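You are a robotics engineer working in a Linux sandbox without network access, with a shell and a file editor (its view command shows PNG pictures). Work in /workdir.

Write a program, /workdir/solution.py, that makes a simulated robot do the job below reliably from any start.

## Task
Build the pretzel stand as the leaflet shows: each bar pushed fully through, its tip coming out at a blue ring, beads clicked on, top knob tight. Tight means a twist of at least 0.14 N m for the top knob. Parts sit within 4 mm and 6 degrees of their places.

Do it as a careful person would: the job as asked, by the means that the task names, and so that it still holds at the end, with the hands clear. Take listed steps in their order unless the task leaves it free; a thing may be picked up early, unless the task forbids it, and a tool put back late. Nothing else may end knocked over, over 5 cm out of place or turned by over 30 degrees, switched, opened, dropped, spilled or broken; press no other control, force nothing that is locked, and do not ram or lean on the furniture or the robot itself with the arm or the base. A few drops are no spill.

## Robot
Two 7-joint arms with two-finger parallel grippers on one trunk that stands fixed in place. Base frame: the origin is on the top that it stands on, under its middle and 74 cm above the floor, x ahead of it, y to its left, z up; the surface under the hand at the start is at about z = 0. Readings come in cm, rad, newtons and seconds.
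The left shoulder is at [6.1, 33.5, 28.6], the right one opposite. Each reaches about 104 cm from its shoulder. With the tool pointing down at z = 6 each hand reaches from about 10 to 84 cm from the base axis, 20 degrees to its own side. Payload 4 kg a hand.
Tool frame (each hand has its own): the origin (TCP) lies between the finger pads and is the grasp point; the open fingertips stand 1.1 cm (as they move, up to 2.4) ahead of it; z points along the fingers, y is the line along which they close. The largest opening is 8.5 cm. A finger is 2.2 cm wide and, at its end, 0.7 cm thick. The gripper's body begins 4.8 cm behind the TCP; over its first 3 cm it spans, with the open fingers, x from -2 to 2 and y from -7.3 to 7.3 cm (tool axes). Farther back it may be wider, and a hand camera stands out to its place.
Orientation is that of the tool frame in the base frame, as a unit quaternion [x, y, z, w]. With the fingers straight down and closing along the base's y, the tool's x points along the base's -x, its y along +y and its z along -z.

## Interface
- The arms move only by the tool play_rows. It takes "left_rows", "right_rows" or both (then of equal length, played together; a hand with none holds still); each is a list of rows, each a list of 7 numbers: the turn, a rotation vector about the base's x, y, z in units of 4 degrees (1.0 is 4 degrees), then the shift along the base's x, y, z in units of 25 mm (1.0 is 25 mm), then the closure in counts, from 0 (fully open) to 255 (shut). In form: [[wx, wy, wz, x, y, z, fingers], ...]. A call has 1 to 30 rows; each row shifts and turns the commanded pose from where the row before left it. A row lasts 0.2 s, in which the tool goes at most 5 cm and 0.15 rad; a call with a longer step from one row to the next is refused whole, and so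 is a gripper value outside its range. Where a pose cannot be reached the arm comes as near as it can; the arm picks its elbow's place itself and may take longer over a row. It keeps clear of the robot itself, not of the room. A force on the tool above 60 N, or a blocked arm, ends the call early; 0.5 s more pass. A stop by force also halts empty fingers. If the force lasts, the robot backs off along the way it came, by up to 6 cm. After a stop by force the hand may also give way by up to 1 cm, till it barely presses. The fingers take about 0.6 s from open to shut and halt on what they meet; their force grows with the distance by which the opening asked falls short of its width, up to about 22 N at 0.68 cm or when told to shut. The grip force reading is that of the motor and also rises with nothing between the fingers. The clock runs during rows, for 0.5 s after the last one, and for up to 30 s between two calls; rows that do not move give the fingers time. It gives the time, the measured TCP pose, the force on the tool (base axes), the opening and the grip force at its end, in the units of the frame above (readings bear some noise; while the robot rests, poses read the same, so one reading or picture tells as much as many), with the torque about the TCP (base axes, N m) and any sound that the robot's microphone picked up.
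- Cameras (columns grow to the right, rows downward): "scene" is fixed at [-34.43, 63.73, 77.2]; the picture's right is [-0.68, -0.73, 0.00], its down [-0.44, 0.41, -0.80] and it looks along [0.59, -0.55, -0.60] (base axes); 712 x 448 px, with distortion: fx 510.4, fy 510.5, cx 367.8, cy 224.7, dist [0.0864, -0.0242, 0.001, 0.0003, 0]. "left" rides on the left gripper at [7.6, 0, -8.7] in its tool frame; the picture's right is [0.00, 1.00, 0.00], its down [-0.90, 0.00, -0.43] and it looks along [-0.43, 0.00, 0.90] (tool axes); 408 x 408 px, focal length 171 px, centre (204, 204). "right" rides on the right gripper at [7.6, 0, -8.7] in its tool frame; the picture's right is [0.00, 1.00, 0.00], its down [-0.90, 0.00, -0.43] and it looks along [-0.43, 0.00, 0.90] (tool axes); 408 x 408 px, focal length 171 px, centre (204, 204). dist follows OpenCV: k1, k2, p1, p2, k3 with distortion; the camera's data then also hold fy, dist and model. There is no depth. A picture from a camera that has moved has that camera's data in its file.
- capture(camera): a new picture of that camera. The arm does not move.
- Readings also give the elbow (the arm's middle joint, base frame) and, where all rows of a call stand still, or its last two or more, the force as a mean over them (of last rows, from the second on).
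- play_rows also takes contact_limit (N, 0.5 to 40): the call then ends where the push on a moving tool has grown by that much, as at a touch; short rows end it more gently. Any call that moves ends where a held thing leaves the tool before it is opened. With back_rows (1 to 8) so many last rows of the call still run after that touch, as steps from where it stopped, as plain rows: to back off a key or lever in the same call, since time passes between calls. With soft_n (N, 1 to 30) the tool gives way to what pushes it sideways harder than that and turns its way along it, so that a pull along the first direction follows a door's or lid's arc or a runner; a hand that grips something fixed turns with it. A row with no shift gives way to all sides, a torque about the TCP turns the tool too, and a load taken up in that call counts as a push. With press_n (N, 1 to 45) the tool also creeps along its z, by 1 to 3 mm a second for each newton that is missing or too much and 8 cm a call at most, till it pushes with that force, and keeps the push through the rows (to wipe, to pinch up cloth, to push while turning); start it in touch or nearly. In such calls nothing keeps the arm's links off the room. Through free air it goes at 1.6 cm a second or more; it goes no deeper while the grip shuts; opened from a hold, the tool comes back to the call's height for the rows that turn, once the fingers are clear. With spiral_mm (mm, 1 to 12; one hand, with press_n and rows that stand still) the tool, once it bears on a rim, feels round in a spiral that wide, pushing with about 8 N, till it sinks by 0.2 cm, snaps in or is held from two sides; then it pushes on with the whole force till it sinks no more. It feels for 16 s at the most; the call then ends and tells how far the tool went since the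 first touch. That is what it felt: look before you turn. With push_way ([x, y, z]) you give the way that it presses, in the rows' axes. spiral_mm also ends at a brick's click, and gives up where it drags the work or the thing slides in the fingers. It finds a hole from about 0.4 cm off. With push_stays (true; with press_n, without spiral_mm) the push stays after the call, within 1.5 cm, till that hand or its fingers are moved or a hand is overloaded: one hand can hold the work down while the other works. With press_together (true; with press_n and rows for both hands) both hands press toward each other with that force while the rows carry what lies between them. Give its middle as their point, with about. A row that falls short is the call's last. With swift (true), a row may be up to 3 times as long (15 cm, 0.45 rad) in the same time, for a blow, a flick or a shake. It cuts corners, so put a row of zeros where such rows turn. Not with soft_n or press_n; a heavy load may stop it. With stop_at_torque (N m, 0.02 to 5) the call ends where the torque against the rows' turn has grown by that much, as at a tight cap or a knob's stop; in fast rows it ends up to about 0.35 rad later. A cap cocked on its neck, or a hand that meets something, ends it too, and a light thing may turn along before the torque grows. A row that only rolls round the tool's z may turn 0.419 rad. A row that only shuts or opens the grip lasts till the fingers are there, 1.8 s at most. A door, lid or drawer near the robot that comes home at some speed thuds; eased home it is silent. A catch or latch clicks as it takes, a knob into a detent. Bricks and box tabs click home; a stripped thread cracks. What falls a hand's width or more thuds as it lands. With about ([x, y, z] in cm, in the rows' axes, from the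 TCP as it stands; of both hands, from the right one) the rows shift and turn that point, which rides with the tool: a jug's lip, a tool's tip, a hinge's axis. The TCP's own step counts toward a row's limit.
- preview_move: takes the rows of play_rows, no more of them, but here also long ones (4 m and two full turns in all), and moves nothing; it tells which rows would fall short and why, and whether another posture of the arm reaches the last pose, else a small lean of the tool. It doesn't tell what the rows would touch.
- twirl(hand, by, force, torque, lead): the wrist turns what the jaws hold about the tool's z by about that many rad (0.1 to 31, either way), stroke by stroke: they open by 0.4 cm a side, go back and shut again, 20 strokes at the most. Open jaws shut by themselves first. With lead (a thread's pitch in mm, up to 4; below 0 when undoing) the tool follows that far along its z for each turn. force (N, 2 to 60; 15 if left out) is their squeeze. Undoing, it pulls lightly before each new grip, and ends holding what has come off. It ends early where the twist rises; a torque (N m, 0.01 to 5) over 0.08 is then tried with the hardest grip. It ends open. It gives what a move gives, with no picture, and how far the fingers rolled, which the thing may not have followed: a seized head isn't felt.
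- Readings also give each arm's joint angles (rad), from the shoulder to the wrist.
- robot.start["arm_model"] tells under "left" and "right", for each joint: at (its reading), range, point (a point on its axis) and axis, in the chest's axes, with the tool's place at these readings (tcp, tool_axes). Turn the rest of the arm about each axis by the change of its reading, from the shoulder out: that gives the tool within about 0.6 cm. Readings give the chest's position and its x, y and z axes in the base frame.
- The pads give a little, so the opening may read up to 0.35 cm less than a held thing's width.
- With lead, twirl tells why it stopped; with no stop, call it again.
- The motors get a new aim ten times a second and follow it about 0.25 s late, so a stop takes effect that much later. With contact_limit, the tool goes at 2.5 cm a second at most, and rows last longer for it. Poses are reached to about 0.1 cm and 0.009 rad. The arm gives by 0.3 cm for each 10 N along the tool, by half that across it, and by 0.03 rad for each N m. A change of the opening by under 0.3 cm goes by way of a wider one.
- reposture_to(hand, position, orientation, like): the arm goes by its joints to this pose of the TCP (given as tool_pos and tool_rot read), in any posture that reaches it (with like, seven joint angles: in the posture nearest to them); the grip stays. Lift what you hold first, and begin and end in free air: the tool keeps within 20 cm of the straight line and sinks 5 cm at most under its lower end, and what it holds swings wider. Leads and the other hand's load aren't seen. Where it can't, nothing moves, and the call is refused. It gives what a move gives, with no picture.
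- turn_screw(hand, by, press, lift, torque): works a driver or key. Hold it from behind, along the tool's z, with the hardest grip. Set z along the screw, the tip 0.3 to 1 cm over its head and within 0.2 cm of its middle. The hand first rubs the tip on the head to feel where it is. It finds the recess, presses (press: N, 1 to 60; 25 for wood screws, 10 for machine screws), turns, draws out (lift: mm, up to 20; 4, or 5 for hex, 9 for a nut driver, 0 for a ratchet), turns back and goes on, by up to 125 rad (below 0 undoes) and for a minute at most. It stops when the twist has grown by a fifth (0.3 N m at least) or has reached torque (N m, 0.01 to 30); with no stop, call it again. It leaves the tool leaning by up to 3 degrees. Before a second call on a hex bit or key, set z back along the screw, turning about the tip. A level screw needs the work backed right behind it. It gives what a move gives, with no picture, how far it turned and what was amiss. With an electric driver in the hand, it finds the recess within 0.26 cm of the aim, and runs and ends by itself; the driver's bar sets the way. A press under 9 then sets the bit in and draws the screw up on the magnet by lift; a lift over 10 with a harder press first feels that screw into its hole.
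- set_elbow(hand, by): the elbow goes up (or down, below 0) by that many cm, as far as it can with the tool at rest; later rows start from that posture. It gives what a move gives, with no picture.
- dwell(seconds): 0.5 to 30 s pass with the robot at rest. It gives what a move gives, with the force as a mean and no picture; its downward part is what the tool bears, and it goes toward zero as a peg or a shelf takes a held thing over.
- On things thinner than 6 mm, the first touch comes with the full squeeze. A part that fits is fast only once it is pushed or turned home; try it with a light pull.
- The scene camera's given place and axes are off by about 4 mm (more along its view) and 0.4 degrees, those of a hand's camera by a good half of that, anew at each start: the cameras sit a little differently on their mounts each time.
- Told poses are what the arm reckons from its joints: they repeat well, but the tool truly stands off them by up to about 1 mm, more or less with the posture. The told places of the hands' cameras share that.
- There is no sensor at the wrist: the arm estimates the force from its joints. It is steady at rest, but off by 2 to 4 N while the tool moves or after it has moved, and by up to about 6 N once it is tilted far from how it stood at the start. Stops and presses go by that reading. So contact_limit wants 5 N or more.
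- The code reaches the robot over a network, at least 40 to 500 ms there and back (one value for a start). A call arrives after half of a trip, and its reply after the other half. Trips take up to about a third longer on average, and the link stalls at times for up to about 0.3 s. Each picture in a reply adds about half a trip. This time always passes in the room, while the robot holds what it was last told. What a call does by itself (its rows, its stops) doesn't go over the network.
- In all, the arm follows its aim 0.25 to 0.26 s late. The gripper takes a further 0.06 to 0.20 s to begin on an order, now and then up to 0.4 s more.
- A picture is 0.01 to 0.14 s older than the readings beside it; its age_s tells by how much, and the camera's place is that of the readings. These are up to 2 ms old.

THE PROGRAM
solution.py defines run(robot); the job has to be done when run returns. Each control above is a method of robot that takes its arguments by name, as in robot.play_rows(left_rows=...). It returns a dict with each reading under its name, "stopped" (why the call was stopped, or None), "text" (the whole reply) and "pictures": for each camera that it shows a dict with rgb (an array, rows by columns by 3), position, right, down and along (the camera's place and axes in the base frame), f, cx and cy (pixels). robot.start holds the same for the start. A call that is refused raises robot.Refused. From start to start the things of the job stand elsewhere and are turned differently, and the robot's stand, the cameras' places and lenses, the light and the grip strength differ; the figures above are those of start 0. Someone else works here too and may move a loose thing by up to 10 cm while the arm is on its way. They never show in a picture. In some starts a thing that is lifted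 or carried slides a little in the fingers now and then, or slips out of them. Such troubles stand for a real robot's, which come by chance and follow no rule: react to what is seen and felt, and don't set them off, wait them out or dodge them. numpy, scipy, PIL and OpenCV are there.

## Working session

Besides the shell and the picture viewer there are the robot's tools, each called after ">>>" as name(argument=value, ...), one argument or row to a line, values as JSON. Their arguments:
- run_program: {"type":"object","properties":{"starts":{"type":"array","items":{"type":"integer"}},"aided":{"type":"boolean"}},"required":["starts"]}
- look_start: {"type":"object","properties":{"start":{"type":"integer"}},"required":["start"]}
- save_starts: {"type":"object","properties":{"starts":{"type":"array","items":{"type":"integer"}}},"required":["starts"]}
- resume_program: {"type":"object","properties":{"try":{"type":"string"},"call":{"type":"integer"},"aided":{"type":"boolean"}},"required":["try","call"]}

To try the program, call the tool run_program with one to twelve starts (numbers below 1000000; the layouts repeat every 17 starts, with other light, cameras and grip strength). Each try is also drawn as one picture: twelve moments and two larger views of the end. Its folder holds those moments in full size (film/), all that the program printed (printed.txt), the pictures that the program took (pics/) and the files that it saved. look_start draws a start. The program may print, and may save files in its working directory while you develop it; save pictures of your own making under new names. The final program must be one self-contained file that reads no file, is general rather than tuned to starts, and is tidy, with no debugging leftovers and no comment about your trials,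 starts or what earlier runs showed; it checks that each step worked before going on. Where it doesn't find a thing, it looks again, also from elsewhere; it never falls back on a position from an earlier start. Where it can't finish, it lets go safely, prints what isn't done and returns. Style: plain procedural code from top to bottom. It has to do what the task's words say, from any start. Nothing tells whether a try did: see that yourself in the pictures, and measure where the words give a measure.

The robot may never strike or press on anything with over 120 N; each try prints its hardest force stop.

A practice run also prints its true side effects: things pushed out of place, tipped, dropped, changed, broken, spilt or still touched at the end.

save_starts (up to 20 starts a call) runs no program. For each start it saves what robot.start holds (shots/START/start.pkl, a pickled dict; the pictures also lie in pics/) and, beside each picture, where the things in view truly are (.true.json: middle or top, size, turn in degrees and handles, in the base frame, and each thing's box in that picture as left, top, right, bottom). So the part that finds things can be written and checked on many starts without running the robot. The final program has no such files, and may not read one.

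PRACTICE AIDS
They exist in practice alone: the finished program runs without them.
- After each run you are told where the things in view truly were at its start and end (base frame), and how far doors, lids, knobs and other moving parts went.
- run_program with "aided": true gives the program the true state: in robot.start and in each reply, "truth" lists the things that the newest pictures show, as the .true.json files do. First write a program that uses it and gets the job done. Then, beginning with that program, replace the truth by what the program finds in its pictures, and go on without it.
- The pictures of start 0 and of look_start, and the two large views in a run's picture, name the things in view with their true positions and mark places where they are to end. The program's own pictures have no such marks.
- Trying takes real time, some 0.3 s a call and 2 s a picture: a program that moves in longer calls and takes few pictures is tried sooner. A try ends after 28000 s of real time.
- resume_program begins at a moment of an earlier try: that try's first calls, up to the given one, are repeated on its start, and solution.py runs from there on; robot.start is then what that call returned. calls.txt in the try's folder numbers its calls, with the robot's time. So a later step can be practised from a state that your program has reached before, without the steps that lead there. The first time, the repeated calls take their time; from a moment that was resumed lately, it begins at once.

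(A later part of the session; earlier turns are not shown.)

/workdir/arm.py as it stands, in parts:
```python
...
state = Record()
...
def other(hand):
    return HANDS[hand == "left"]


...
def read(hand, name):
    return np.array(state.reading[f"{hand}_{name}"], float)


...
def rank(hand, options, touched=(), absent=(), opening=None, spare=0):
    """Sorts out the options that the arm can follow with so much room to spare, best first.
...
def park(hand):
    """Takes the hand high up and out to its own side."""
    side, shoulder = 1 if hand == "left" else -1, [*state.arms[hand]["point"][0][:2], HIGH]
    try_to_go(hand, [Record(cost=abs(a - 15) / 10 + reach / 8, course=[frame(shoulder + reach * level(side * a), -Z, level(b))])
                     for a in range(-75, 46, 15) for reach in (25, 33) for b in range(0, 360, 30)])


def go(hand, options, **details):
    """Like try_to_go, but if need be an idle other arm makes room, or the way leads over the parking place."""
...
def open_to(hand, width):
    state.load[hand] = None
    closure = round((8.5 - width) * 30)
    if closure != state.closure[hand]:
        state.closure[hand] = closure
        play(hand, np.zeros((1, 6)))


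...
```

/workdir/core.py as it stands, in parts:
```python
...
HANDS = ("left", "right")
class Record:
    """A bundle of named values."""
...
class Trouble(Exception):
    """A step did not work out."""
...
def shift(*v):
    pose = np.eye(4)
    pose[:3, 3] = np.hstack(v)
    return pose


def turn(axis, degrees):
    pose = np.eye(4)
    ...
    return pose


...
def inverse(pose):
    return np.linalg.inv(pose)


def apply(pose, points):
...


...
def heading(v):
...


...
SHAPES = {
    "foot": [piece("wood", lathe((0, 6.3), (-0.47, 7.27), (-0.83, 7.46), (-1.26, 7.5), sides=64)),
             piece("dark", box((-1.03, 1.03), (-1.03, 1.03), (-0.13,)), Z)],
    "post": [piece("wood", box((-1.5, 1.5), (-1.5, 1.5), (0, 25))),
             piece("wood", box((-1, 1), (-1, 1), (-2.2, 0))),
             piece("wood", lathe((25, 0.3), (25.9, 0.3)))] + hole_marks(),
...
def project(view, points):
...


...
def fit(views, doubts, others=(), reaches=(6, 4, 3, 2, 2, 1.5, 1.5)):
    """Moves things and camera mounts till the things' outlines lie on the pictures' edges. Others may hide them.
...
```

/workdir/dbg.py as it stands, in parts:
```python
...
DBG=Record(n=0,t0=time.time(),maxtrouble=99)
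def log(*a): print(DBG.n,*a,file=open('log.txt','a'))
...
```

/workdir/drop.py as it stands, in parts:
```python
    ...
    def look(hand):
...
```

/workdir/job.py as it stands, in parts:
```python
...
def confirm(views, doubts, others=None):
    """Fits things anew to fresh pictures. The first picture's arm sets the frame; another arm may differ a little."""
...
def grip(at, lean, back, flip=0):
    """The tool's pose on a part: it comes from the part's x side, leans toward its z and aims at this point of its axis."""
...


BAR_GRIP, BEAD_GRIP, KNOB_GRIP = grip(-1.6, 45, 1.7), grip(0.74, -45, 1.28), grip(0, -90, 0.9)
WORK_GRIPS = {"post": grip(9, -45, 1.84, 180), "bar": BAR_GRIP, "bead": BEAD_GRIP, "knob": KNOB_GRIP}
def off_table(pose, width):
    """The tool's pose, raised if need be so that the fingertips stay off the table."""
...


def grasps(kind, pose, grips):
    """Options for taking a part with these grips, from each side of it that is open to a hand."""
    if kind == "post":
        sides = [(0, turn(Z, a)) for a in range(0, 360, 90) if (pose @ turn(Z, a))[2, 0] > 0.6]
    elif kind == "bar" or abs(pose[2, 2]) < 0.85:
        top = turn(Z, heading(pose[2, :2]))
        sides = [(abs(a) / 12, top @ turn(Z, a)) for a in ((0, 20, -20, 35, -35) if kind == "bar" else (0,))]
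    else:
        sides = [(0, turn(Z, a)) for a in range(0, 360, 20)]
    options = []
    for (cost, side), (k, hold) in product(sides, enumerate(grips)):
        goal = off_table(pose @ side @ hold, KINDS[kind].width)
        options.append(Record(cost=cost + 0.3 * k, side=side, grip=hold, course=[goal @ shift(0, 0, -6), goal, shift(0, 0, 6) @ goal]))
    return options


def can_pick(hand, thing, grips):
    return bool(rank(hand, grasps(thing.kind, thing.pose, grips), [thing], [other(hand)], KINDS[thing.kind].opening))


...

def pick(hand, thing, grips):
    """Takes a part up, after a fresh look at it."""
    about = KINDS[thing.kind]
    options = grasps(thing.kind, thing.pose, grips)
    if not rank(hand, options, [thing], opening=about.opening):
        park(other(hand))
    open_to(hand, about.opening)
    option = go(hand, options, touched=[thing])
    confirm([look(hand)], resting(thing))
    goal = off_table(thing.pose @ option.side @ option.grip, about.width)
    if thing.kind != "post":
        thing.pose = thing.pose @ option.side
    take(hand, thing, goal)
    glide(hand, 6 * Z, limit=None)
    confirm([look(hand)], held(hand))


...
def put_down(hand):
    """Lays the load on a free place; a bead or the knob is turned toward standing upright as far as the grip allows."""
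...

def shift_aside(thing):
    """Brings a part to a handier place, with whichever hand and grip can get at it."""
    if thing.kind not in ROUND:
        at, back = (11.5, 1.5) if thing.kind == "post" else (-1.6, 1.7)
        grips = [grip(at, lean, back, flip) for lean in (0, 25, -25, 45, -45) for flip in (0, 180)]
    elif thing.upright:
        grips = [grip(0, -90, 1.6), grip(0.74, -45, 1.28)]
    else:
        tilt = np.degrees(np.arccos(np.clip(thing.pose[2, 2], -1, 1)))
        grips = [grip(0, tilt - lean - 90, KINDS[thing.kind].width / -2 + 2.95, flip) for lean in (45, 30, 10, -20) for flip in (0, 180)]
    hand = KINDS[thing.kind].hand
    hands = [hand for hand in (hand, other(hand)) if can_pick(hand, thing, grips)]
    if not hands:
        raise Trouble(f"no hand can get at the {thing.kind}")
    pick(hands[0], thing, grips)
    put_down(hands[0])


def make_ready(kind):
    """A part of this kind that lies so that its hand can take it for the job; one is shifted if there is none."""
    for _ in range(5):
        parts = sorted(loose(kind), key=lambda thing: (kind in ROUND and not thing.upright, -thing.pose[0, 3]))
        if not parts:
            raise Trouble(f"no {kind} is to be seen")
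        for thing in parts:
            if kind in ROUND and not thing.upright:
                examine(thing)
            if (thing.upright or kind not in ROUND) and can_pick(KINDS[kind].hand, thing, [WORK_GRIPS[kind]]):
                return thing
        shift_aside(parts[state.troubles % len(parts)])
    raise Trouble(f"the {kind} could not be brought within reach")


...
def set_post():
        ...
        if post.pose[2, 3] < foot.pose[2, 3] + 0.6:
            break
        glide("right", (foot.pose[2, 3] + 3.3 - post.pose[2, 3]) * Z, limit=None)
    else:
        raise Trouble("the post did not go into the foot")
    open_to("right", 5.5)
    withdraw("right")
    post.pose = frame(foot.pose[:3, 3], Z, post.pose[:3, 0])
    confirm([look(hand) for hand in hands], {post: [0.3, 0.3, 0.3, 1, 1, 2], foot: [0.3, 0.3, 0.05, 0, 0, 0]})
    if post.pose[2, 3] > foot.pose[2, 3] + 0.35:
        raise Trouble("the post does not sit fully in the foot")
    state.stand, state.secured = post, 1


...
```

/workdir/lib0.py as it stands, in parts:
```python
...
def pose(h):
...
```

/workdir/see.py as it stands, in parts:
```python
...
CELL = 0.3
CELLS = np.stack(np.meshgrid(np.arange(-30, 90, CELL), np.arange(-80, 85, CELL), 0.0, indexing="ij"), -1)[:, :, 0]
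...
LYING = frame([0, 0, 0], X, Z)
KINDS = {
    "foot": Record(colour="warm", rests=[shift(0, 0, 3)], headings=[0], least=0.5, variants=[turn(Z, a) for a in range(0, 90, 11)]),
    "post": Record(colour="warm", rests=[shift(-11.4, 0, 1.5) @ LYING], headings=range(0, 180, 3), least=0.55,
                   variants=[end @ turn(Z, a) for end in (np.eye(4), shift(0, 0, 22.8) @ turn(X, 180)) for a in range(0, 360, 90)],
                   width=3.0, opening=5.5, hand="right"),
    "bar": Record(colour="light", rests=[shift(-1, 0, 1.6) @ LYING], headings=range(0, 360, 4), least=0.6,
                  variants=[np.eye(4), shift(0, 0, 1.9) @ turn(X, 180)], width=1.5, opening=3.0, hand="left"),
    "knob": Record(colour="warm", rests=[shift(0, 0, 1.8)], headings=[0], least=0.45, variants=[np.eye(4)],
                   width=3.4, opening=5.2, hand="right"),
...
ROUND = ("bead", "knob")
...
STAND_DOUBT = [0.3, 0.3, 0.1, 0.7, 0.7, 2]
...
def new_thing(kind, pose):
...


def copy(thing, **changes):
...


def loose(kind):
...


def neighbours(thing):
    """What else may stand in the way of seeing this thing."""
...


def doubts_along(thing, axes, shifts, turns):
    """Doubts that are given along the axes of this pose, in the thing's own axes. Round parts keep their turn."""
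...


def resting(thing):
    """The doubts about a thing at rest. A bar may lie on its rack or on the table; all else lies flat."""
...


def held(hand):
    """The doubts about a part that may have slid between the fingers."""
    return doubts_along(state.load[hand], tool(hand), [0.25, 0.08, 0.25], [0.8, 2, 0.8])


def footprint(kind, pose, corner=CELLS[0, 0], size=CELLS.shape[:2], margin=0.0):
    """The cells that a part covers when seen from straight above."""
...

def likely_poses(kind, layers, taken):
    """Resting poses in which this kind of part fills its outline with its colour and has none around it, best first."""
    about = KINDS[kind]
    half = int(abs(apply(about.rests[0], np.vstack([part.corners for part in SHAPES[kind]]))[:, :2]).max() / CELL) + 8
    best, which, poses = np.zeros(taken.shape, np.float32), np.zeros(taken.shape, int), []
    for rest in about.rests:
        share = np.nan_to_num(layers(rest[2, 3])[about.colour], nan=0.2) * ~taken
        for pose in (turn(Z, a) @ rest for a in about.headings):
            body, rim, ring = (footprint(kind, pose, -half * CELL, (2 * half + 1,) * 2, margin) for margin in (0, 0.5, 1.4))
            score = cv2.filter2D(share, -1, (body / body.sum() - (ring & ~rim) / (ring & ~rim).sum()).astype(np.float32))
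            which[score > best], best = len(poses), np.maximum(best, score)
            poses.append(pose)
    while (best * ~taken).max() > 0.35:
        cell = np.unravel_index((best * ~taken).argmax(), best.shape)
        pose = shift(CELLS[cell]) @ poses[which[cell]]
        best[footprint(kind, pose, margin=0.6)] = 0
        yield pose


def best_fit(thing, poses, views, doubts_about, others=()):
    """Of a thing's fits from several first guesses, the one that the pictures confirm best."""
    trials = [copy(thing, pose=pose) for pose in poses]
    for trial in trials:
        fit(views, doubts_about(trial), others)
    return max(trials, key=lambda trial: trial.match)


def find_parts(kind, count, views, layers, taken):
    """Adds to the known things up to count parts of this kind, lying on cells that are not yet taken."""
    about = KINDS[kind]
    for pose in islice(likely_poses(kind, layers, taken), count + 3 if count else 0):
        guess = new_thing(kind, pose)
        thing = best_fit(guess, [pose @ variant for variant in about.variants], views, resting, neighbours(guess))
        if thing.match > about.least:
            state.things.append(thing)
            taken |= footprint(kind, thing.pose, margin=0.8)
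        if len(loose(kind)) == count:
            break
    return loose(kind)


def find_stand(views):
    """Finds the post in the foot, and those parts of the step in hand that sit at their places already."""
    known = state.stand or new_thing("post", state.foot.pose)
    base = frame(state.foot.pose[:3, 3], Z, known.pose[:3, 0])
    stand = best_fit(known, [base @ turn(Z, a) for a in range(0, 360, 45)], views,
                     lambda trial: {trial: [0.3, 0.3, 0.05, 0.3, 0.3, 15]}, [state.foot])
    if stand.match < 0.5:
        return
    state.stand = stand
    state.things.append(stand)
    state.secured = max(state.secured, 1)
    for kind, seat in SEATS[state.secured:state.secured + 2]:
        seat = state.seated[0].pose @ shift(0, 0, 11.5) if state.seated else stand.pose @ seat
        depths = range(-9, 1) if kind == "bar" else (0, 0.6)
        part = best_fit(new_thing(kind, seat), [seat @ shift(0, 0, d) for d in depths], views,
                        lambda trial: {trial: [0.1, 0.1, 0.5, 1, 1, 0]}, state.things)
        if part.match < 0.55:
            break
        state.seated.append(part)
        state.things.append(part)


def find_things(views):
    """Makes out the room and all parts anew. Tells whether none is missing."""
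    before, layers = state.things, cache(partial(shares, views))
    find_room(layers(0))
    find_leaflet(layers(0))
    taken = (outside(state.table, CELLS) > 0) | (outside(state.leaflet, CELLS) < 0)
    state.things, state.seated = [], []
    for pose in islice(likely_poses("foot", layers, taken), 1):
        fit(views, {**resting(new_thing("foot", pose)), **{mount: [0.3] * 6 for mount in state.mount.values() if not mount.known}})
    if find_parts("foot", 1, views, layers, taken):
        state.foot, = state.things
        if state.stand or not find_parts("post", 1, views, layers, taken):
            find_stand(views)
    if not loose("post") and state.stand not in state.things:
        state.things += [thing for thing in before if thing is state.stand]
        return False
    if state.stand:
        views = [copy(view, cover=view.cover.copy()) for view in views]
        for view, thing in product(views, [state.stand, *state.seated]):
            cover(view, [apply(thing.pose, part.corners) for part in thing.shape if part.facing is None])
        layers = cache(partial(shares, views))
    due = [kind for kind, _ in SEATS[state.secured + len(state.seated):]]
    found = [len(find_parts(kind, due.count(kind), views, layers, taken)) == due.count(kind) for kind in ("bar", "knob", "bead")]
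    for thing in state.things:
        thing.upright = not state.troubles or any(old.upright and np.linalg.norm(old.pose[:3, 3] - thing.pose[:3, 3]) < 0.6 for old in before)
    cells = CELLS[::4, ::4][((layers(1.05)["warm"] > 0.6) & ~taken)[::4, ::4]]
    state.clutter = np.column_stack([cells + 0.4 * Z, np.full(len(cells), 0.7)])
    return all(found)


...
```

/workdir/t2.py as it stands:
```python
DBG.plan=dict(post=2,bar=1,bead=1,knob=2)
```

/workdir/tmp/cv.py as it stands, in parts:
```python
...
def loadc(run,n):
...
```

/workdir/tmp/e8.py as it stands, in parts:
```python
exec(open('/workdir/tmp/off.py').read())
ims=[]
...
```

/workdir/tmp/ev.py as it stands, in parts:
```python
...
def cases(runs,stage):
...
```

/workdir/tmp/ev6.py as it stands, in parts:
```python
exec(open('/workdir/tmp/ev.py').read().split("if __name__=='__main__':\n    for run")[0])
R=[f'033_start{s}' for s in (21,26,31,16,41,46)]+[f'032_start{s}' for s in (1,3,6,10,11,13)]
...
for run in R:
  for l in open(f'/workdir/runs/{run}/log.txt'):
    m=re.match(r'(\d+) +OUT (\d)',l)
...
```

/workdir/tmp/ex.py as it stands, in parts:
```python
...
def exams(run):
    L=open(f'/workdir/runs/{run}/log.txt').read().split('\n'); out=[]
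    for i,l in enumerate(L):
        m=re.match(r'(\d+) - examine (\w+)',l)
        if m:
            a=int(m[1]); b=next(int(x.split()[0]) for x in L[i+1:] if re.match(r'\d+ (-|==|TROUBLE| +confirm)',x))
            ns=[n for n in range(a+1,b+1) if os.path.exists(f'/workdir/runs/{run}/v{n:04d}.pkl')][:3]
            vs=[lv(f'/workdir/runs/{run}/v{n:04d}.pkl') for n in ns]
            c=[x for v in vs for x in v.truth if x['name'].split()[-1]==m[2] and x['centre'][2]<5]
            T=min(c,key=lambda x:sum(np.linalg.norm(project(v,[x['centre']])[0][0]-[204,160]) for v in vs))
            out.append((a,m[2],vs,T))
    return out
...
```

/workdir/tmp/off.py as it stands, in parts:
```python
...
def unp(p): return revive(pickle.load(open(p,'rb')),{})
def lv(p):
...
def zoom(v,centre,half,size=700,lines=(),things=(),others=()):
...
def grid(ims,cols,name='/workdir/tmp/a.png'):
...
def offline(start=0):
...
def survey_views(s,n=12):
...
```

View /workdir/tmp/a.png

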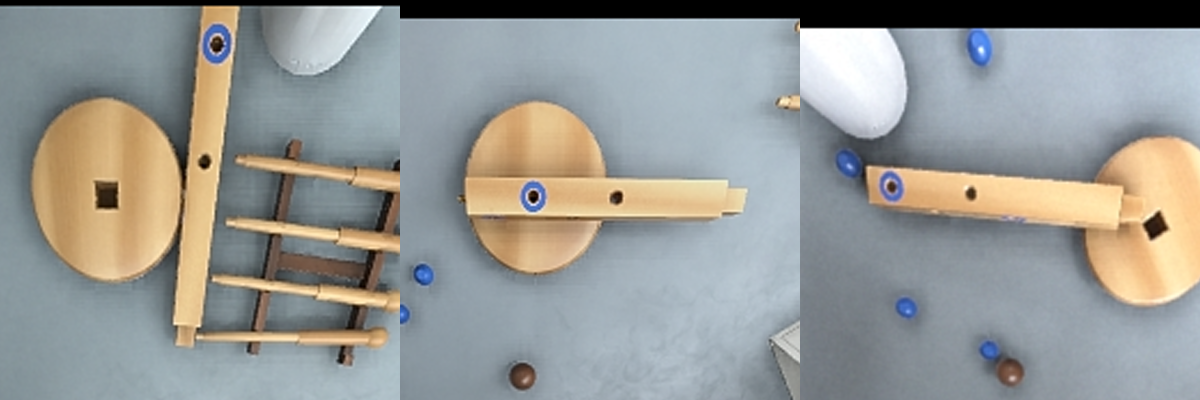

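```bash
cd /workdir && python3 - <<'E'
s=open('see.py').read()
s=s.replace('''    "post": Record(colour="warm", rests=[shift(-11.4, 0, 1.5) @ LYING], headings=range(0, 180, 3), least=0.55,
''','''    "post": Record(colour="warm", rests=[shift(-11.4, 0, z) @ LYING for z in (1.5, 3, 4.5)], headings=range(0, 180, 3), least=0.55,
''')
s=s.replace('''    "bar": Record(colour="light", rests=[shift(-1, 0, 1.6) @ LYING], headings''','''    "bar": Record(colour="light", rests=[shift(-1, 0, z) @ LYING for z in (1.6, 3.5)], headings''')
s=s.replace('''"knob": Record(colour="warm", rests=[shift(0, 0, 1.8)]''','''"knob": Record(colour="warm", rests=[shift(0, 0, 1.8), shift(0, 0, 4.8)]''')
s=s.replace('''    for rest in about.rests:
''','''    for rest in about.rests if state.troubles else about.rests[:1]:
''')
s=s.replace("while (best * ~taken).max() > 0.35:","while (best * ~taken).max() > 0.2:")
s=s.replace('''def held(hand):''','''def leaning(thing):
    """The doubts about a post or bar that may have fallen onto other things."""
    return doubts_along(thing, np.eye(4), [1, 1, 1.5], [8, 8, 3])


def held(hand):''')
s=s.replace('''        if thing.match > about.least:
''','''        if state.troubles and kind in ("post", "bar") and thing.match < 0.8:
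            thing = max(thing, fit_fallen(guess, views), key=lambda trial: trial.match)
        if thing.match > about.least:
''')
s=s.replace('''def find_parts(''','''def fit_fallen(guess, views):
    """The best fit of a post or bar that may slope and be partly hidden: first its line, then its place along that."""
    others, variants = neighbours(guess), KINDS[guess.kind].variants
    middle = shift(guess.balls[:, :3].mean(0))
    slopes = [guess.pose @ middle @ turn(Y, a) @ inverse(middle) for a in (0, 7, -7, 14, -14)]
    line = best_fit(guess, slopes, views, leaning, others).pose
    ends = [line @ shift(0, 0, d) @ end for d in np.arange(-9, 9.1, 1.5) for end in variants[::len(variants) // 2]]
    place = best_fit(guess, ends, views, leaning, others).pose
    return best_fit(guess, [place @ variant for variant in variants], views, leaning, others)


def find_parts(''')
open('see.py','w').write(s)
E
cat > tmp/sv.py <<'E'
# replays the surveys of a run offline: sv.py run [first-call last-call]
exec(open('/workdir/tmp/off.py').read())
import re,time,os
MID={'post':11.85,'bar':0.93,'foot':-1.5,'bead':0,'knob':0}
def surveys(run):
    L=open(f'/workdir/runs/{run}/log.txt').read().split('\n')
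    for i,l in enumerate(L):
        m=re.match(r'(\d+) == survey',l)
        if m and int(m[1])>10:
            f=[int(x.split()[0]) for x in L[i+1:] if re.match(r'\d+ +found',x)]
            if f: yield int(m[1]),f[0]
def load(run,a,b):
    offline(0); vars(state).update(unp(f'/workdir/runs/{run}/state{a:04d}.pkl'))
    vs=[lv(f'/workdir/runs/{run}/v{n:04d}.pkl') for n in range(a,b+1) if os.path.exists(f'/workdir/runs/{run}/v{n:04d}.pkl')]
    for v in vs: v.mount=state.mount[v.hand]
    state.reading=dict(vs[-1].reading); state.robot=Record(Refused=KeyError)
    return vs
def report(vs):
    T={(x['name'].split()[-1],tuple(x['centre'])):x for v in vs for x in v.truth or [] if 'centre' in x}
    o=''
    for t in state.things:
        c=apply(t.pose,[0,0,MID[t.kind]]); cand=[x for (n,_),x in T.items() if n==t.kind]
        if not cand: continue
        x=min(cand,key=lambda x:np.linalg.norm(c-x['centre'])); e=c-x['centre']; tl=np.degrees(np.arccos(t.pose[2,2]))
        if np.linalg.norm(e)>0.35 or t.match<0.75 or (t.kind in('post','bar') and t is not state.stand and (abs(tl-x['tilt'])>2 or abs(x['tilt']-90)>3 or t.kind=='post')): o+=f" | {t.kind} m{t.match:.2f} E{np.round(e,1)} tilt {tl:.0f}/{x['tilt']}"
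    return o
if __name__=='__main__':
    run=sys.argv[1]; lo,hi=(int(sys.argv[2]),int(sys.argv[3])) if len(sys.argv)>2 else (0,9999)
    for a,b in surveys(run):
        if not lo<=a<=hi: continue
        vs=load(run,a,b); t0=time.process_time(); ok=find_things(vs)
        print(run,a,b,ok,len(state.things),'cpu',round(time.process_time()-t0),report(vs),flush=True)
E
export OMP_NUM_THREADS=1 OPENBLAS_NUM_THREADS=1; python3 tmp/sv.py 034_start2 70 100; python3 tmp/sv.py 034_start5 70 240;  python3 tmp/sv.py 034_start15 60 300
```

```text
034_start2 72 99 True 11 cpu 38  | post m0.89 E[-0.   0.   0.2] tilt 90/90 | bar m0.92 E[-0.1  0.3 -0.2] tilt 91/94
034_start2 99 121 True 11 cpu 33  | post m0.88 E[-0.1  0.   0.2] tilt 90/90 | bar m1.00 E[-0.1  0.2  0. ] tilt 91/94
034_start5 73 99 False 1 cpu 38 
034_start5 148 172 True 11 cpu 41  | post m0.98 E[-0.1 -0.  -0. ] tilt 90/90 | bar m0.99 E[-0.   0.3 -0.2] tilt 90/90
034_start5 224 248 True 11 cpu 46  | post m0.98 E[-0.1  0.   0. ] tilt 90/90
034_start15 70 100 True 11 cpu 30  | post m0.90 E[-0.  -0.   0.1] tilt 91/90 | bar m0.93 E[ 0.2 -0.   0.4] tilt 90/90
034_start15 139 165 True 11 cpu 28  | post m0.66 E[-1.2 -3.7 -0.6] tilt 97/98 | bead m0.38 E[1.3 0.4 3. ] tilt 0/0
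034_start15 219 243 False 10 cpu 30  | post m0.68 E[-1.2 -3.7 -0.6] tilt 98/98
034_start15 296 321 True 11 cpu 32  | post m0.69 E[-1.3 -3.7 -0.6] tilt 98/98
```

```bash
cd /workdir && export OMP_NUM_THREADS=1 OPENBLAS_NUM_THREADS=1; cat > tmp/e8.py <<'E'
exec(open('/workdir/tmp/sv.py').read().split("if __name__")[0])
_bf=best_fit
def best_fit(thing,poses,views,d,others=()):
    t0=time.process_time(); r=_bf(thing,poses,views,d,others)
    if thing.kind=='post': print('  ',d.__name__,len(poses),'from',apply(poses[0],[0,0,11.85]),round(heading(poses[0][:3,2])),'->',apply(r.pose,[0,0,11.85]),round(heading(r.pose[:3,2])),round(np.degrees(np.arccos(r.pose[2,2]))),round(r.match,2),'cpu',round(time.process_time()-t0,1))
    return r
ims=[]
for run,a,b in (('034_start5',73,99),('034_start15',139,165)):
    vs=load(run,a,b); layers=cache(partial(shares,vs)); find_things(vs)
    T=next(x for v in vs for x in v.truth if 'post' in x['name']); print(T['centre'],T['yaw']-90,T['tilt'])
    c=np.array(T['centre']); i,j=((c-CELLS[0,0])[:2]/CELL).astype(int)
    for z in (1.5,3,4.5): ims.append(cv2.resize(cv2.cvtColor((np.nan_to_num(layers(z)['warm'])[i-70:i+70,j-70:j+70]*255).astype(np.uint8),cv2.COLOR_GRAY2BGR),(300,300)))
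    good=[v for v in vs if (abs(project(v,[c])[0][0]-[204,150])<[130,90]).all()]; good.sort(key=lambda v:np.linalg.norm(v.pose[:3,3]-c))
    ims.append(zoom(good[0],c,18,300,things=loose('post'),others=state.things))
grid(ims,4)
E
python3 tmp/e8.py
```

```text
   resting 8 from [ -6.28 -55.55   3.  ] 87 -> [ -7.41 -55.5    3.  ] 89 90 0.33 cpu 1.1
   leaning 5 from [ -6.28 -55.55   3.  ] 87 -> [ -8.2  -55.39   2.12] 88 88 0.32 cpu 0.4
   leaning 26 from [ -8.55 -64.38   1.83] 88 -> [ -8.59 -49.88   1.69] 90 91 0.36 cpu 3.3
   leaning 8 from [ -8.59 -49.88   1.69] 90 -> [ -8.85 -50.43   1.43] 91 92 0.38 cpu 1.1
   resting 8 from [ -5.7  -39.05   3.  ] 90 -> [ -7.18 -38.43   3.  ] 91 90 0.3 cpu 0.9
   leaning 5 from [ -5.7  -39.05   3.  ] 90 -> [ -6.15 -38.12   4.14] 91 90 0.26 cpu 0.9
   leaning 26 from [ -5.97 -47.12   4.2 ] 91 -> [ -6.67 -47.54   3.66] 91 92 0.37 cpu 3.3
   leaning 8 from [ -6.67 -47.54   3.66] 91 -> [ -7.09 -48.05   3.22] 92 93 0.37 cpu 0.9
   resting 8 from [28.45 25.38  1.5 ] 57 -> [28.34 25.67  1.5 ] 56 90 0.3 cpu 2.2
   leaning 5 from [28.45 25.38  1.5 ] 57 -> [28.35 25.35  2.8 ] 56 90 0.34 cpu 1.7
   leaning 26 from [23.37 17.85  2.86] 56 -> [28.93 26.03  3.26] -124 89 0.36 cpu 6.6
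   leaning 8 from [28.93 26.03  3.26] -124 -> [29.1  26.29  3.26] -124 89 0.37 cpu 2.1
   resting 8 from [  3.75 -62.6    4.5 ] 0 -> [  3.77 -63.61   4.5 ] -2 90 0.44 cpu 1.0
   leaning 5 from [  3.75 -62.6    4.5 ] 0 -> [  3.75 -63.89   4.22] -1 91 0.44 cpu 0.5
   leaning 26 from [ -5.25 -63.66   4.32] -1 -> [ 11.78 -64.7    3.38] -180 90 0.53 cpu 3.5
   leaning 8 from [ 11.78 -64.7    3.38] -180 -> [ 12.41 -66.01   1.86] -3 94 0.54 cpu 1.1
   <lambda> 8 from [ 22.32 -11.67  14.85] 0 -> [ 22.68 -12.    14.85] -24 0 0.06 cpu 2.0
[26.3, -6.6, 4.5] -217.0 90
   resting 8 from [ 17.52 -25.57   3.  ] 75 -> [ 17.56 -25.7    3.  ] -105 90 0.56 cpu 2.6
   leaning 5 from [ 17.52 -25.57   3.  ] 75 -> [ 18.25 -23.2    3.  ] 73 82 0.58 cpu 1.5
   leaning 26 from [ 15.58 -31.71   1.8 ] 73 -> [ 17.45 -25.74   2.64] -107 97 0.66 cpu 7.2
   leaning 8 from [ 17.45 -25.74   2.64] -107 -> [ 17.45 -25.74   2.65] -107 97 0.66 cpu 2.5
[18.7, -22.0, 3.2] -107.0 98
```

View /workdir/tmp/a.png

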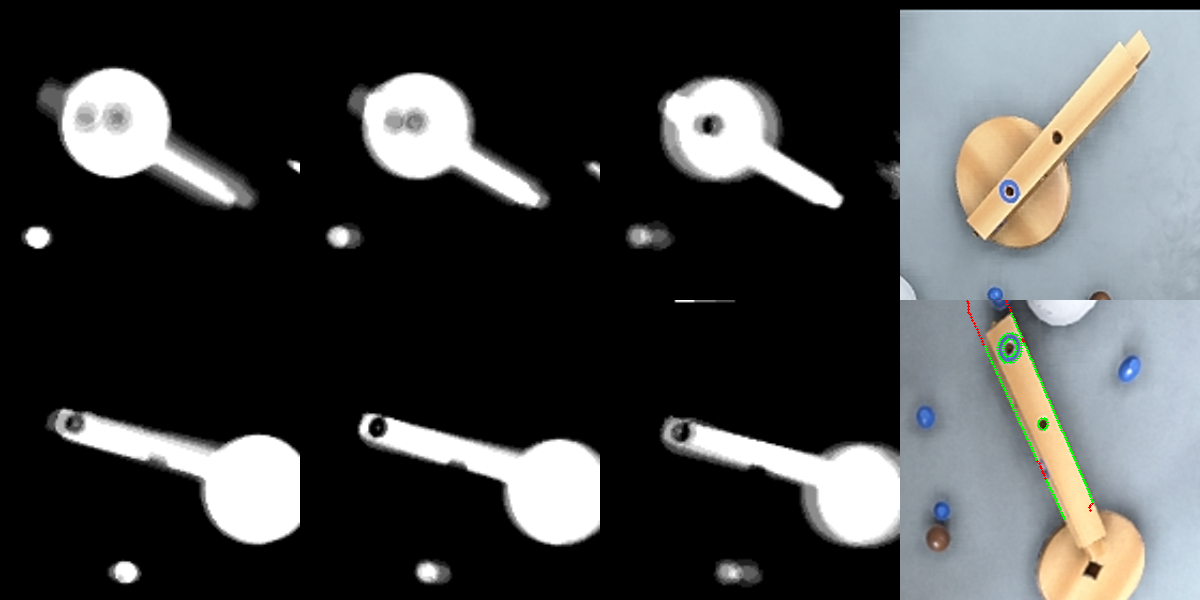

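```bash
cd /workdir && python3 - <<'E'
s=open('see.py').read()
s=s.replace('''rests=[shift(0, 0, 1.8), shift(0, 0, 4.8)]''','''rests=[shift(0, 0, 1.8)]''')
a=s.index('def likely_poses('); b=s.index('def best_fit(')
s=s[:a]+'''def likely_poses(kind, layers, taken):
    """Resting poses in which this kind of part fills its outline with its colour and has none around it, best first.

    Once something has gone wrong, a part may also lie on others. Over the foot, wood cannot be told by its colour.
    """
    about = KINDS[kind]
    half = int(abs(apply(about.rests[0], np.vstack([part.corners for part in SHAPES[kind]]))[:, :2]).max() / CELL) + 8
    best, which, poses = np.zeros(taken.shape, np.float32), np.zeros(taken.shape, int), []
    on_foot = footprint("foot", state.foot.pose, margin=0.8) if kind not in ("foot", "bead") else np.zeros_like(taken)
    for rest in about.rests if state.troubles else about.rests[:1]:
        share = np.nan_to_num(layers(rest[2, 3])[about.colour], nan=0.2) * ~taken * ~on_foot
        fill = share + np.float32(0.5) * on_foot if rest[2, 3] > 2 else share
        for pose in (turn(Z, a) @ rest for a in about.headings):
            body, rim, ring = (footprint(kind, pose, -half * CELL, (2 * half + 1,) * 2, margin) for margin in (0, 0.5, 1.4))
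            score = mean_over(fill, body) - mean_over(share, ring & ~rim)
            which[score > best], best = len(poses), np.maximum(best, score)
            poses.append(pose)
    while (best * ~taken).max() > 0.35:
        cell = np.unravel_index((best * ~taken).argmax(), best.shape)
        pose = shift(CELLS[cell]) @ poses[which[cell]]
        best[footprint(kind, pose, margin=0.6)] = 0
        yield pose


'''+s[b:]
s=s.replace('''def likely_poses(''','''def mean_over(layer, window):
    return cv2.filter2D(layer, -1, (window / window.sum()).astype(np.float32))


def likely_poses(''')
a=s.index('def fit_fallen('); b=s.index('def find_stand(')
s=s[:a]+'''def fit_fallen(guess, views):
    """The best fit of a post or bar that may slope and be partly hidden: first its line, then its ends, then its marks."""
    others, variants = neighbours(guess), KINDS[guess.kind].variants
    plain = copy(guess, shape=[part for part in guess.shape if part.facing is None])
    middle = shift(guess.balls[:, :3].mean(0))
    slopes = [guess.pose @ middle @ turn(Y, a) @ inverse(middle) for a in (0, 7, -7, 14, -14)]
    line = best_fit(plain, slopes, views, leaning, others).pose
    ends = [line @ shift(0, 0, d) @ end for d in range(-6, 7, 2) for end in variants[::len(variants) // 2]]
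    place = best_fit(plain, ends, views, leaning, others).pose
    return best_fit(guess, [place @ variant for variant in variants], views, leaning, others)


def find_parts(kind, count, views, layers, taken):
    """Adds to the known things up to count parts of this kind, lying on cells that are not yet taken."""

    def accept(thing):
        body = footprint(kind, thing.pose)
        if thing.match > about.least and len(loose(kind)) < count and (body & taken).sum() < 0.7 * body.sum():
            state.things.append(thing)
            taken[footprint(kind, thing.pose, margin=0.8)] |= kind != "foot"

    about, doubtful = KINDS[kind], []
    for pose in islice(likely_poses(kind, layers, taken), count + 4 if count else 0):
        guess = new_thing(kind, pose)
        thing = best_fit(guess, [pose @ variant for variant in about.variants], views, resting, neighbours(guess))
        if state.troubles and kind in ("post", "bar") and thing.match < 0.8:
            thing = max(thing, fit_fallen(guess, views), key=lambda trial: trial.match)
        if thing.match > about.least + 0.15:
            accept(thing)
        else:
            doubtful.append(thing)
        if len(loose(kind)) == count:
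            break
    for thing in sorted(doubtful, key=lambda thing: -thing.match):
        accept(thing)
    return loose(kind)


'''+s[b:]
s=s.replace('''    cells = CELLS[::4, ::4][((layers(1.05)["warm"] > 0.6) & ~taken)[::4, ::4]]''','''    cells = CELLS[::4, ::4][((layers(1.05)["warm"] > 0.6) & ~taken & ~footprint("foot", state.foot.pose, margin=0.8))[::4, ::4]]''')
open('see.py','w').write(s)
E
export OMP_NUM_THREADS=1 OPENBLAS_NUM_THREADS=1; python3 tmp/sv.py 034_start2 70 90; python3 tmp/sv.py 034_start5 70 240;  python3 tmp/sv.py 034_start15 130 300
```

```text
034_start2 72 99 True 11 cpu 33  | post m0.90 E[-0.   0.   0.2] tilt 90/90 | bar m0.92 E[-0.1  0.3 -0.2] tilt 91/94
034_start5 73 99 True 11 cpu 21  | post m0.99 E[-0. -0.  0.] tilt 90/90 | bar m1.00 E[-0.   0.3 -0.4] tilt 89/90 | bar m0.99 E[-0.   0.2 -0.3] tilt 89/90
034_start5 148 172 True 11 cpu 25  | post m0.98 E[-0.1 -0.  -0. ] tilt 90/90 | bar m0.99 E[-0.   0.3 -0.2] tilt 90/90
034_start5 224 248 True 11 cpu 22  | post m0.98 E[-0.1  0.   0. ] tilt 90/90
034_start15 139 165 True 11 cpu 30  | post m0.81 E[-0.  0.  0.] tilt 98/98
034_start15 219 243 True 11 cpu 28  | post m0.81 E[-0.1  0.  -0. ] tilt 98/98
034_start15 296 321 True 11 cpu 29  | post m0.80 E[-0.1  0.   0. ] tilt 98/98
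```

```bash
cd /workdir && python3 - <<'E'
s=open('job.py').read()
s=s.replace('''def can_pick(hand, thing, grips):
    return bool(rank(hand, grasps(thing.kind, thing.pose, grips), [thing], [other(hand)], KINDS[thing.kind].opening))
''','''def leeway(thing, tight):
    """How wide the fingers open for a part and how much room they want. In a tight place they may brush its neighbours."""
    about = KINDS[thing.kind]
    return {"opening": about.width + 1, "spare": -0.7} if tight else {"opening": about.opening, "spare": 0}


def can_pick(hand, thing, grips, tight=False):
    return bool(rank(hand, grasps(thing.kind, thing.pose, grips), [thing], [other(hand)], **leeway(thing, tight)))
''')
s=s.replace('''def pick(hand, thing, grips):
    """Takes a part up, after a fresh look at it."""
    about = KINDS[thing.kind]
    options = grasps(thing.kind, thing.pose, grips)
    if not rank(hand, options, [thing], opening=about.opening):
        park(other(hand))
    open_to(hand, about.opening)
    option = go(hand, options, touched=[thing])
    confirm([look(hand)], resting(thing))
    goal = off_table(thing.pose @ option.side @ option.grip, about.width)
''','''def pick(hand, thing, grips, tight=False):
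    """Takes a part up, after a fresh look at it."""
    options, room = grasps(thing.kind, thing.pose, grips), leeway(thing, tight)
    if not rank(hand, options, [thing], **room):
        park(other(hand))
    open_to(hand, room["opening"])
    option = go(hand, options, touched=[thing], **room)
    confirm([look(hand)], resting(thing))
    goal = off_table(thing.pose @ option.side @ option.grip, KINDS[thing.kind].width)
''')
a=s.index('def shift_aside('); b=s.index('def make_ready(')
s=s[:a]+'''def any_grips(thing):
    """The grips that will do for shifting a part as it lies, the best first."""
    if thing.kind not in ROUND:
        places, back = ((11.5, 8, 15, 5, 18, 2.5, 21), 1.5) if thing.kind == "post" else ((-1.6, -4, -6), 1.7)
        return [grip(at, lean, back, flip) for at in places for lean in (0, 25, -25, 45, -45) for flip in (0, 180)]
    if thing.pose[2, 2] > 0.85:
        return [grip(0, -90, 1.6), BEAD_GRIP, grip(0.5, -30, 1.4)]
    tilt, back = np.degrees(np.arccos(max(thing.pose[2, 2], -1))), 2.95 - KINDS[thing.kind].width / 2
    return [grip(0, tilt - lean - 90, back, flip) for lean in (45, 30, 10, -20) for flip in (0, 180)]


def shift_aside(thing):
    """Brings a part to a handier place with whichever hand and grip can get at it; a round one, if need be, from any side."""
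    poses = [thing.pose, shift(thing.pose[:3, 3])] if thing.kind in ROUND else [thing.pose]
    first = KINDS[thing.kind].hand
    for pose, tight, hand in product(poses, (False, True), (first, other(first))):
        thing.pose = pose
        if can_pick(hand, thing, any_grips(thing), tight):
            pick(hand, thing, any_grips(thing), tight)
            put_down(hand)
            return
    raise Trouble(f"no hand can get at the {thing.kind}")


'''+s[b:]
open('job.py','w').write(s)
E
export OMP_NUM_THREADS=1 OPENBLAS_NUM_THREADS=1; cat > tmp/e8.py <<'E'
exec(open('/workdir/tmp/sv.py').read().split("if __name__")[0])
for run,a,b in (('034_start2',72,99),('034_start5',73,99),('034_start15',139,165)):
    vs=load(run,a,b); find_things(vs); t,=loose('post'); G=any_grips(t)
    print(run,'work',can_pick('right',t,[WORK_GRIPS['post']]))
    for tight,hand in product((False,True),HANDS):
        t0=time.process_time(); r=rank(hand,grasps('post',t.pose,G),[t],[other(hand)],**leeway(t,tight))
        print('  ',tight,hand,len(r),sorted({next(i for i,g in enumerate(G) if g is o.grip) for o in r})[:12],round(time.process_time()-t0,1))
E
python3 tmp/e8.py
cat > tmp/e9.py <<'E'
exec(open('/workdir/tmp/ev.py').read().split("if __name__=='__main__':\n    for run")[0])
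R=[f'033_start{s}' for s in (21,26,31,16,41,46)]+[f'032_start{s}' for s in (1,3,6,10,11,13)]
for run in R:
    n=[n for _,n,st in cases([run],'set_post')][-1]
    vs,d=loadc(run,n); confirm(vs,d); post,foot=d; o=[]
    for a in range(0,360,90):
        t=copy(post,pose=post.pose@turn(Z,a)); fit(vs,{t:[.2,.2,.1,.3,.3,1]},[foot]); o.append(t.match)
    print(run,np.round(o,2))
E
python3 tmp/e9.py
```

```text
034_start2 work False
   False left 79 [50, 51, 52, 53, 56, 57, 66, 67] 0.2
   False right 125 [41, 42, 43, 50, 51, 52, 53, 54, 55, 62, 63, 66] 0.3
   True left 142 [12, 13, 16, 17, 46, 47, 50, 51, 52, 53, 56, 57] 0.2
   True right 189 [12, 13, 16, 17, 41, 42, 43, 46, 47, 50, 51, 52] 0.3
034_start5 work False
   False left 480 [0, 1, 2, 3, 4, 5, 6, 7, 10, 11, 12, 13] 0.3
   False right 314 [0, 1, 2, 3, 6, 7, 10, 11, 12, 13, 16, 17] 0.3
   True left 494 [0, 1, 2, 3, 4, 5, 6, 7, 10, 11, 12, 13] 0.2
   True right 332 [0, 1, 2, 3, 6, 7, 10, 11, 12, 13, 16, 17] 0.1
034_start15 work False
   False left 228 [1, 2, 3, 6, 7, 10, 11, 12, 13, 16, 17, 21] 0.2
   False right 147 [2, 3, 6, 7, 12, 13, 16, 17, 26, 27, 32, 33] 0.1
   True left 248 [0, 1, 2, 3, 6, 7, 10, 11, 12, 13, 16, 17] 0.3
   True right 149 [2, 3, 6, 7, 12, 13, 16, 17, 26, 27, 32, 33] 0.2
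033_start21 [0.96 0.73 0.69 0.64]
033_start26 [0.72 0.5  0.48 0.43]
033_start31 [0.77 0.55 0.6  0.5 ]
033_start16 [0.7  0.53 0.5  0.46]
033_start41 [0.87 0.58 0.59 0.54]
033_start46 [0.98 0.75 0.71 0.64]
032_start1 [0.83 0.64 0.62 0.56]
032_start3 [0.98 0.73 0.71 0.64]
032_start6 [0.91 0.74 0.65 0.62]
032_start10 [0.89 0.7  0.65 0.6 ]
032_start11 [0.8  0.66 0.5  0.48]
032_start13 [0.59 0.48 0.38 0.35]
```

```bash
cd /workdir && python3 - <<'E'
s=open('job.py').read()
s=s.replace('''    confirm([look(hand) for hand in hands], {post: [0.3, 0.3, 0.3, 1, 1, 2], foot: [0.3, 0.3, 0.05, 0, 0, 0]})
    if post.pose[2, 3] > foot.pose[2, 3] + 0.35:
        raise Trouble("the post does not sit fully in the foot")
''','''    views = [look(hand) for hand in hands]
    confirm(views, {post: [0.3, 0.3, 0.3, 1, 1, 2], foot: [0.3, 0.3, 0.05, 0, 0, 0]})
    if post.pose[2, 3] > foot.pose[2, 3] + 0.35:
        raise Trouble("the post does not sit fully in the foot")
    quarters = [post.pose @ turn(Z, a) for a in range(0, 360, 90)]
    seen = best_fit(post, quarters, views, lambda trial: {trial: STAND_DOUBT}, [foot])
    if seen.pose[:3, 0] @ post.pose[:3, 0] < 0.9:
        raise Trouble("the post's holes are not on the sides where they were expected")
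''')
s=s.replace('''if (pose @ turn(Z, a))[2, 0] > 0.6]''','''if (pose @ turn(Z, a))[2, 0] > 0.6 or pose[2, 2] > 0.7]''')
open('job.py','w').write(s)
s=open('see.py').read()
s=s.replace('''    """Finds the post in the foot, and those parts of the step in hand that sit at their places already."""''','''    """Finds the post in the foot, and those parts of the step in hand that sit at their places already.

    A post that has not gone fully down counts as loose.
    """''')
s=s.replace('''    state.stand = stand
    state.things.append(stand)
    state.secured = max(state.secured, 1)
''','''    state.things.append(stand)
    if not state.stand and stand.pose[2, 3] > state.foot.pose[2, 3] + 0.35:
        return
    state.stand, state.secured = stand, max(state.secured, 1)
''')
s=s.replace('''        if state.stand or not find_parts("post", 1, views, layers, taken):
            find_stand(views)
''','''        find_stand(views)
        if not state.stand and not loose("post"):
            find_parts("post", 1, views, layers, taken)
''')
open('see.py','w').write(s)
s=open('drop.py').read()
s+='''
DBG.msgs=[]
def print(*a,**k):
    __import__('builtins').print(*a,**k)
    if 'file' not in k:
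        DBG.msgs.append(a)
        if len(DBG.msgs)>=3 and DBG.msgs[-1]==DBG.msgs[-2]==DBG.msgs[-3] and 'slipped' not in a[0]: DBG.maxtrouble=0
'''
open('drop.py','w').write(s)
E
export OMP_NUM_THREADS=1 OPENBLAS_NUM_THREADS=1; cat > tmp/all17.py <<'E'
exec(open('/workdir/tmp/off.py').read())
import time
for s in map(int,sys.argv[2:] or range(17)):
    vs=survey_views(s); state.troubles=int(sys.argv[1]); t0=time.process_time(); ok=find_things(vs)
    old=pickle.load(open(f'/workdir/tmp/found{s}.pkl','rb'))['things']
    d=[min(np.linalg.norm(t.pose[:3,3]-o.pose[:3,3])+np.linalg.norm(t.pose[:3,2]-o.pose[:3,2])+(t.kind=='post')*np.linalg.norm(t.pose[:3,0]-o.pose[:3,0]) for o in old if o.kind==t.kind) for t in state.things]
    print(s,ok,len(state.things),state.stand,'dmax',round(max(d),2),'minmatch',{k:round(float(min([t.match for t in loose(k)]+[9])),2) for k in KINDS},len(state.clutter),'cpu',round(time.process_time()-t0),flush=True)
E
python3 tmp/all17.py 0
```

```text
0 True 11 None dmax 0.18 minmatch {'foot': 1.0, 'post': 0.82, 'bar': 0.93, 'knob': 0.92, 'bead': 0.92} 46 cpu 19
1 True 11 None dmax 0.28 minmatch {'foot': 1.0, 'post': 0.89, 'bar': 0.86, 'knob': 1.0, 'bead': 0.97} 58 cpu 19
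2 True 11 None dmax 0.2 minmatch {'foot': 1.0, 'post': 0.92, 'bar': 0.99, 'knob': 1.0, 'bead': 0.96} 31 cpu 19
3 True 11 None dmax 0.3 minmatch {'foot': 1.0, 'post': 0.91, 'bar': 0.91, 'knob': 0.95, 'bead': 0.96} 49 cpu 20
4 True 11 None dmax 0.39 minmatch {'foot': 1.0, 'post': 0.81, 'bar': 0.92, 'knob': 0.99, 'bead': 0.83} 33 cpu 20
5 True 11 None dmax 0.11 minmatch {'foot': 1.0, 'post': 0.91, 'bar': 0.9, 'knob': 1.0, 'bead': 0.99} 44 cpu 17
6 True 11 None dmax 0.24 minmatch {'foot': 1.0, 'post': 0.85, 'bar': 0.95, 'knob': 0.92, 'bead': 0.8} 40 cpu 18
7 True 11 None dmax 0.28 minmatch {'foot': 1.0, 'post': 0.81, 'bar': 0.87, 'knob': 0.88, 'bead': 0.88} 35 cpu 20
8 True 11 None dmax 0.44 minmatch {'foot': 1.0, 'post': 0.91, 'bar': 0.99, 'knob': 0.99, 'bead': 1.0} 46 cpu 16
9 True 11 None dmax 0.56 minmatch {'foot': 1.0, 'post': 0.84, 'bar': 0.92, 'knob': 0.95, 'bead': 0.9} 28 cpu 18
10 True 11 None dmax 0.19 minmatch {'foot': 0.99, 'post': 0.84, 'bar': 0.97, 'knob': 1.0, 'bead': 0.55} 42 cpu 18
11 True 11 None dmax 0.3 minmatch {'foot': 1.0, 'post': 0.87, 'bar': 0.93, 'knob': 1.0, 'bead': 0.99} 44 cpu 17
12 True 11 None dmax 0.43 minmatch {'foot': 1.0, 'post': 0.91, 'bar': 0.99, 'knob': 1.0, 'bead': 0.98} 46 cpu 22
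13 True 11 None dmax 0.18 minmatch {'foot': 1.0, 'post': 0.91, 'bar': 0.99, 'knob': 1.0, 'bead': 0.99} 40 cpu 20
14 True 11 None dmax 0.1 minmatch {'foot': 1.0, 'post': 0.9, 'bar': 0.99, 'knob': 1.0, 'bead': 1.0} 35 cpu 16
15 True 11 None dmax 0.26 minmatch {'foot': 1.0, 'post': 0.95, 'bar': 0.93, 'knob': 1.0, 'bead': 1.0} 30 cpu 19
16 True 11 None dmax 0.15 minmatch {'foot': 1.0, 'post': 0.86, 'bar': 0.9, 'knob': 0.99, 'bead': 1.0} 44 cpu 21
```

```bash
cd /workdir && ./mk.sh core.py arm.py see.py job.py dbg.py drop.py t2.py
```

```text
built
```

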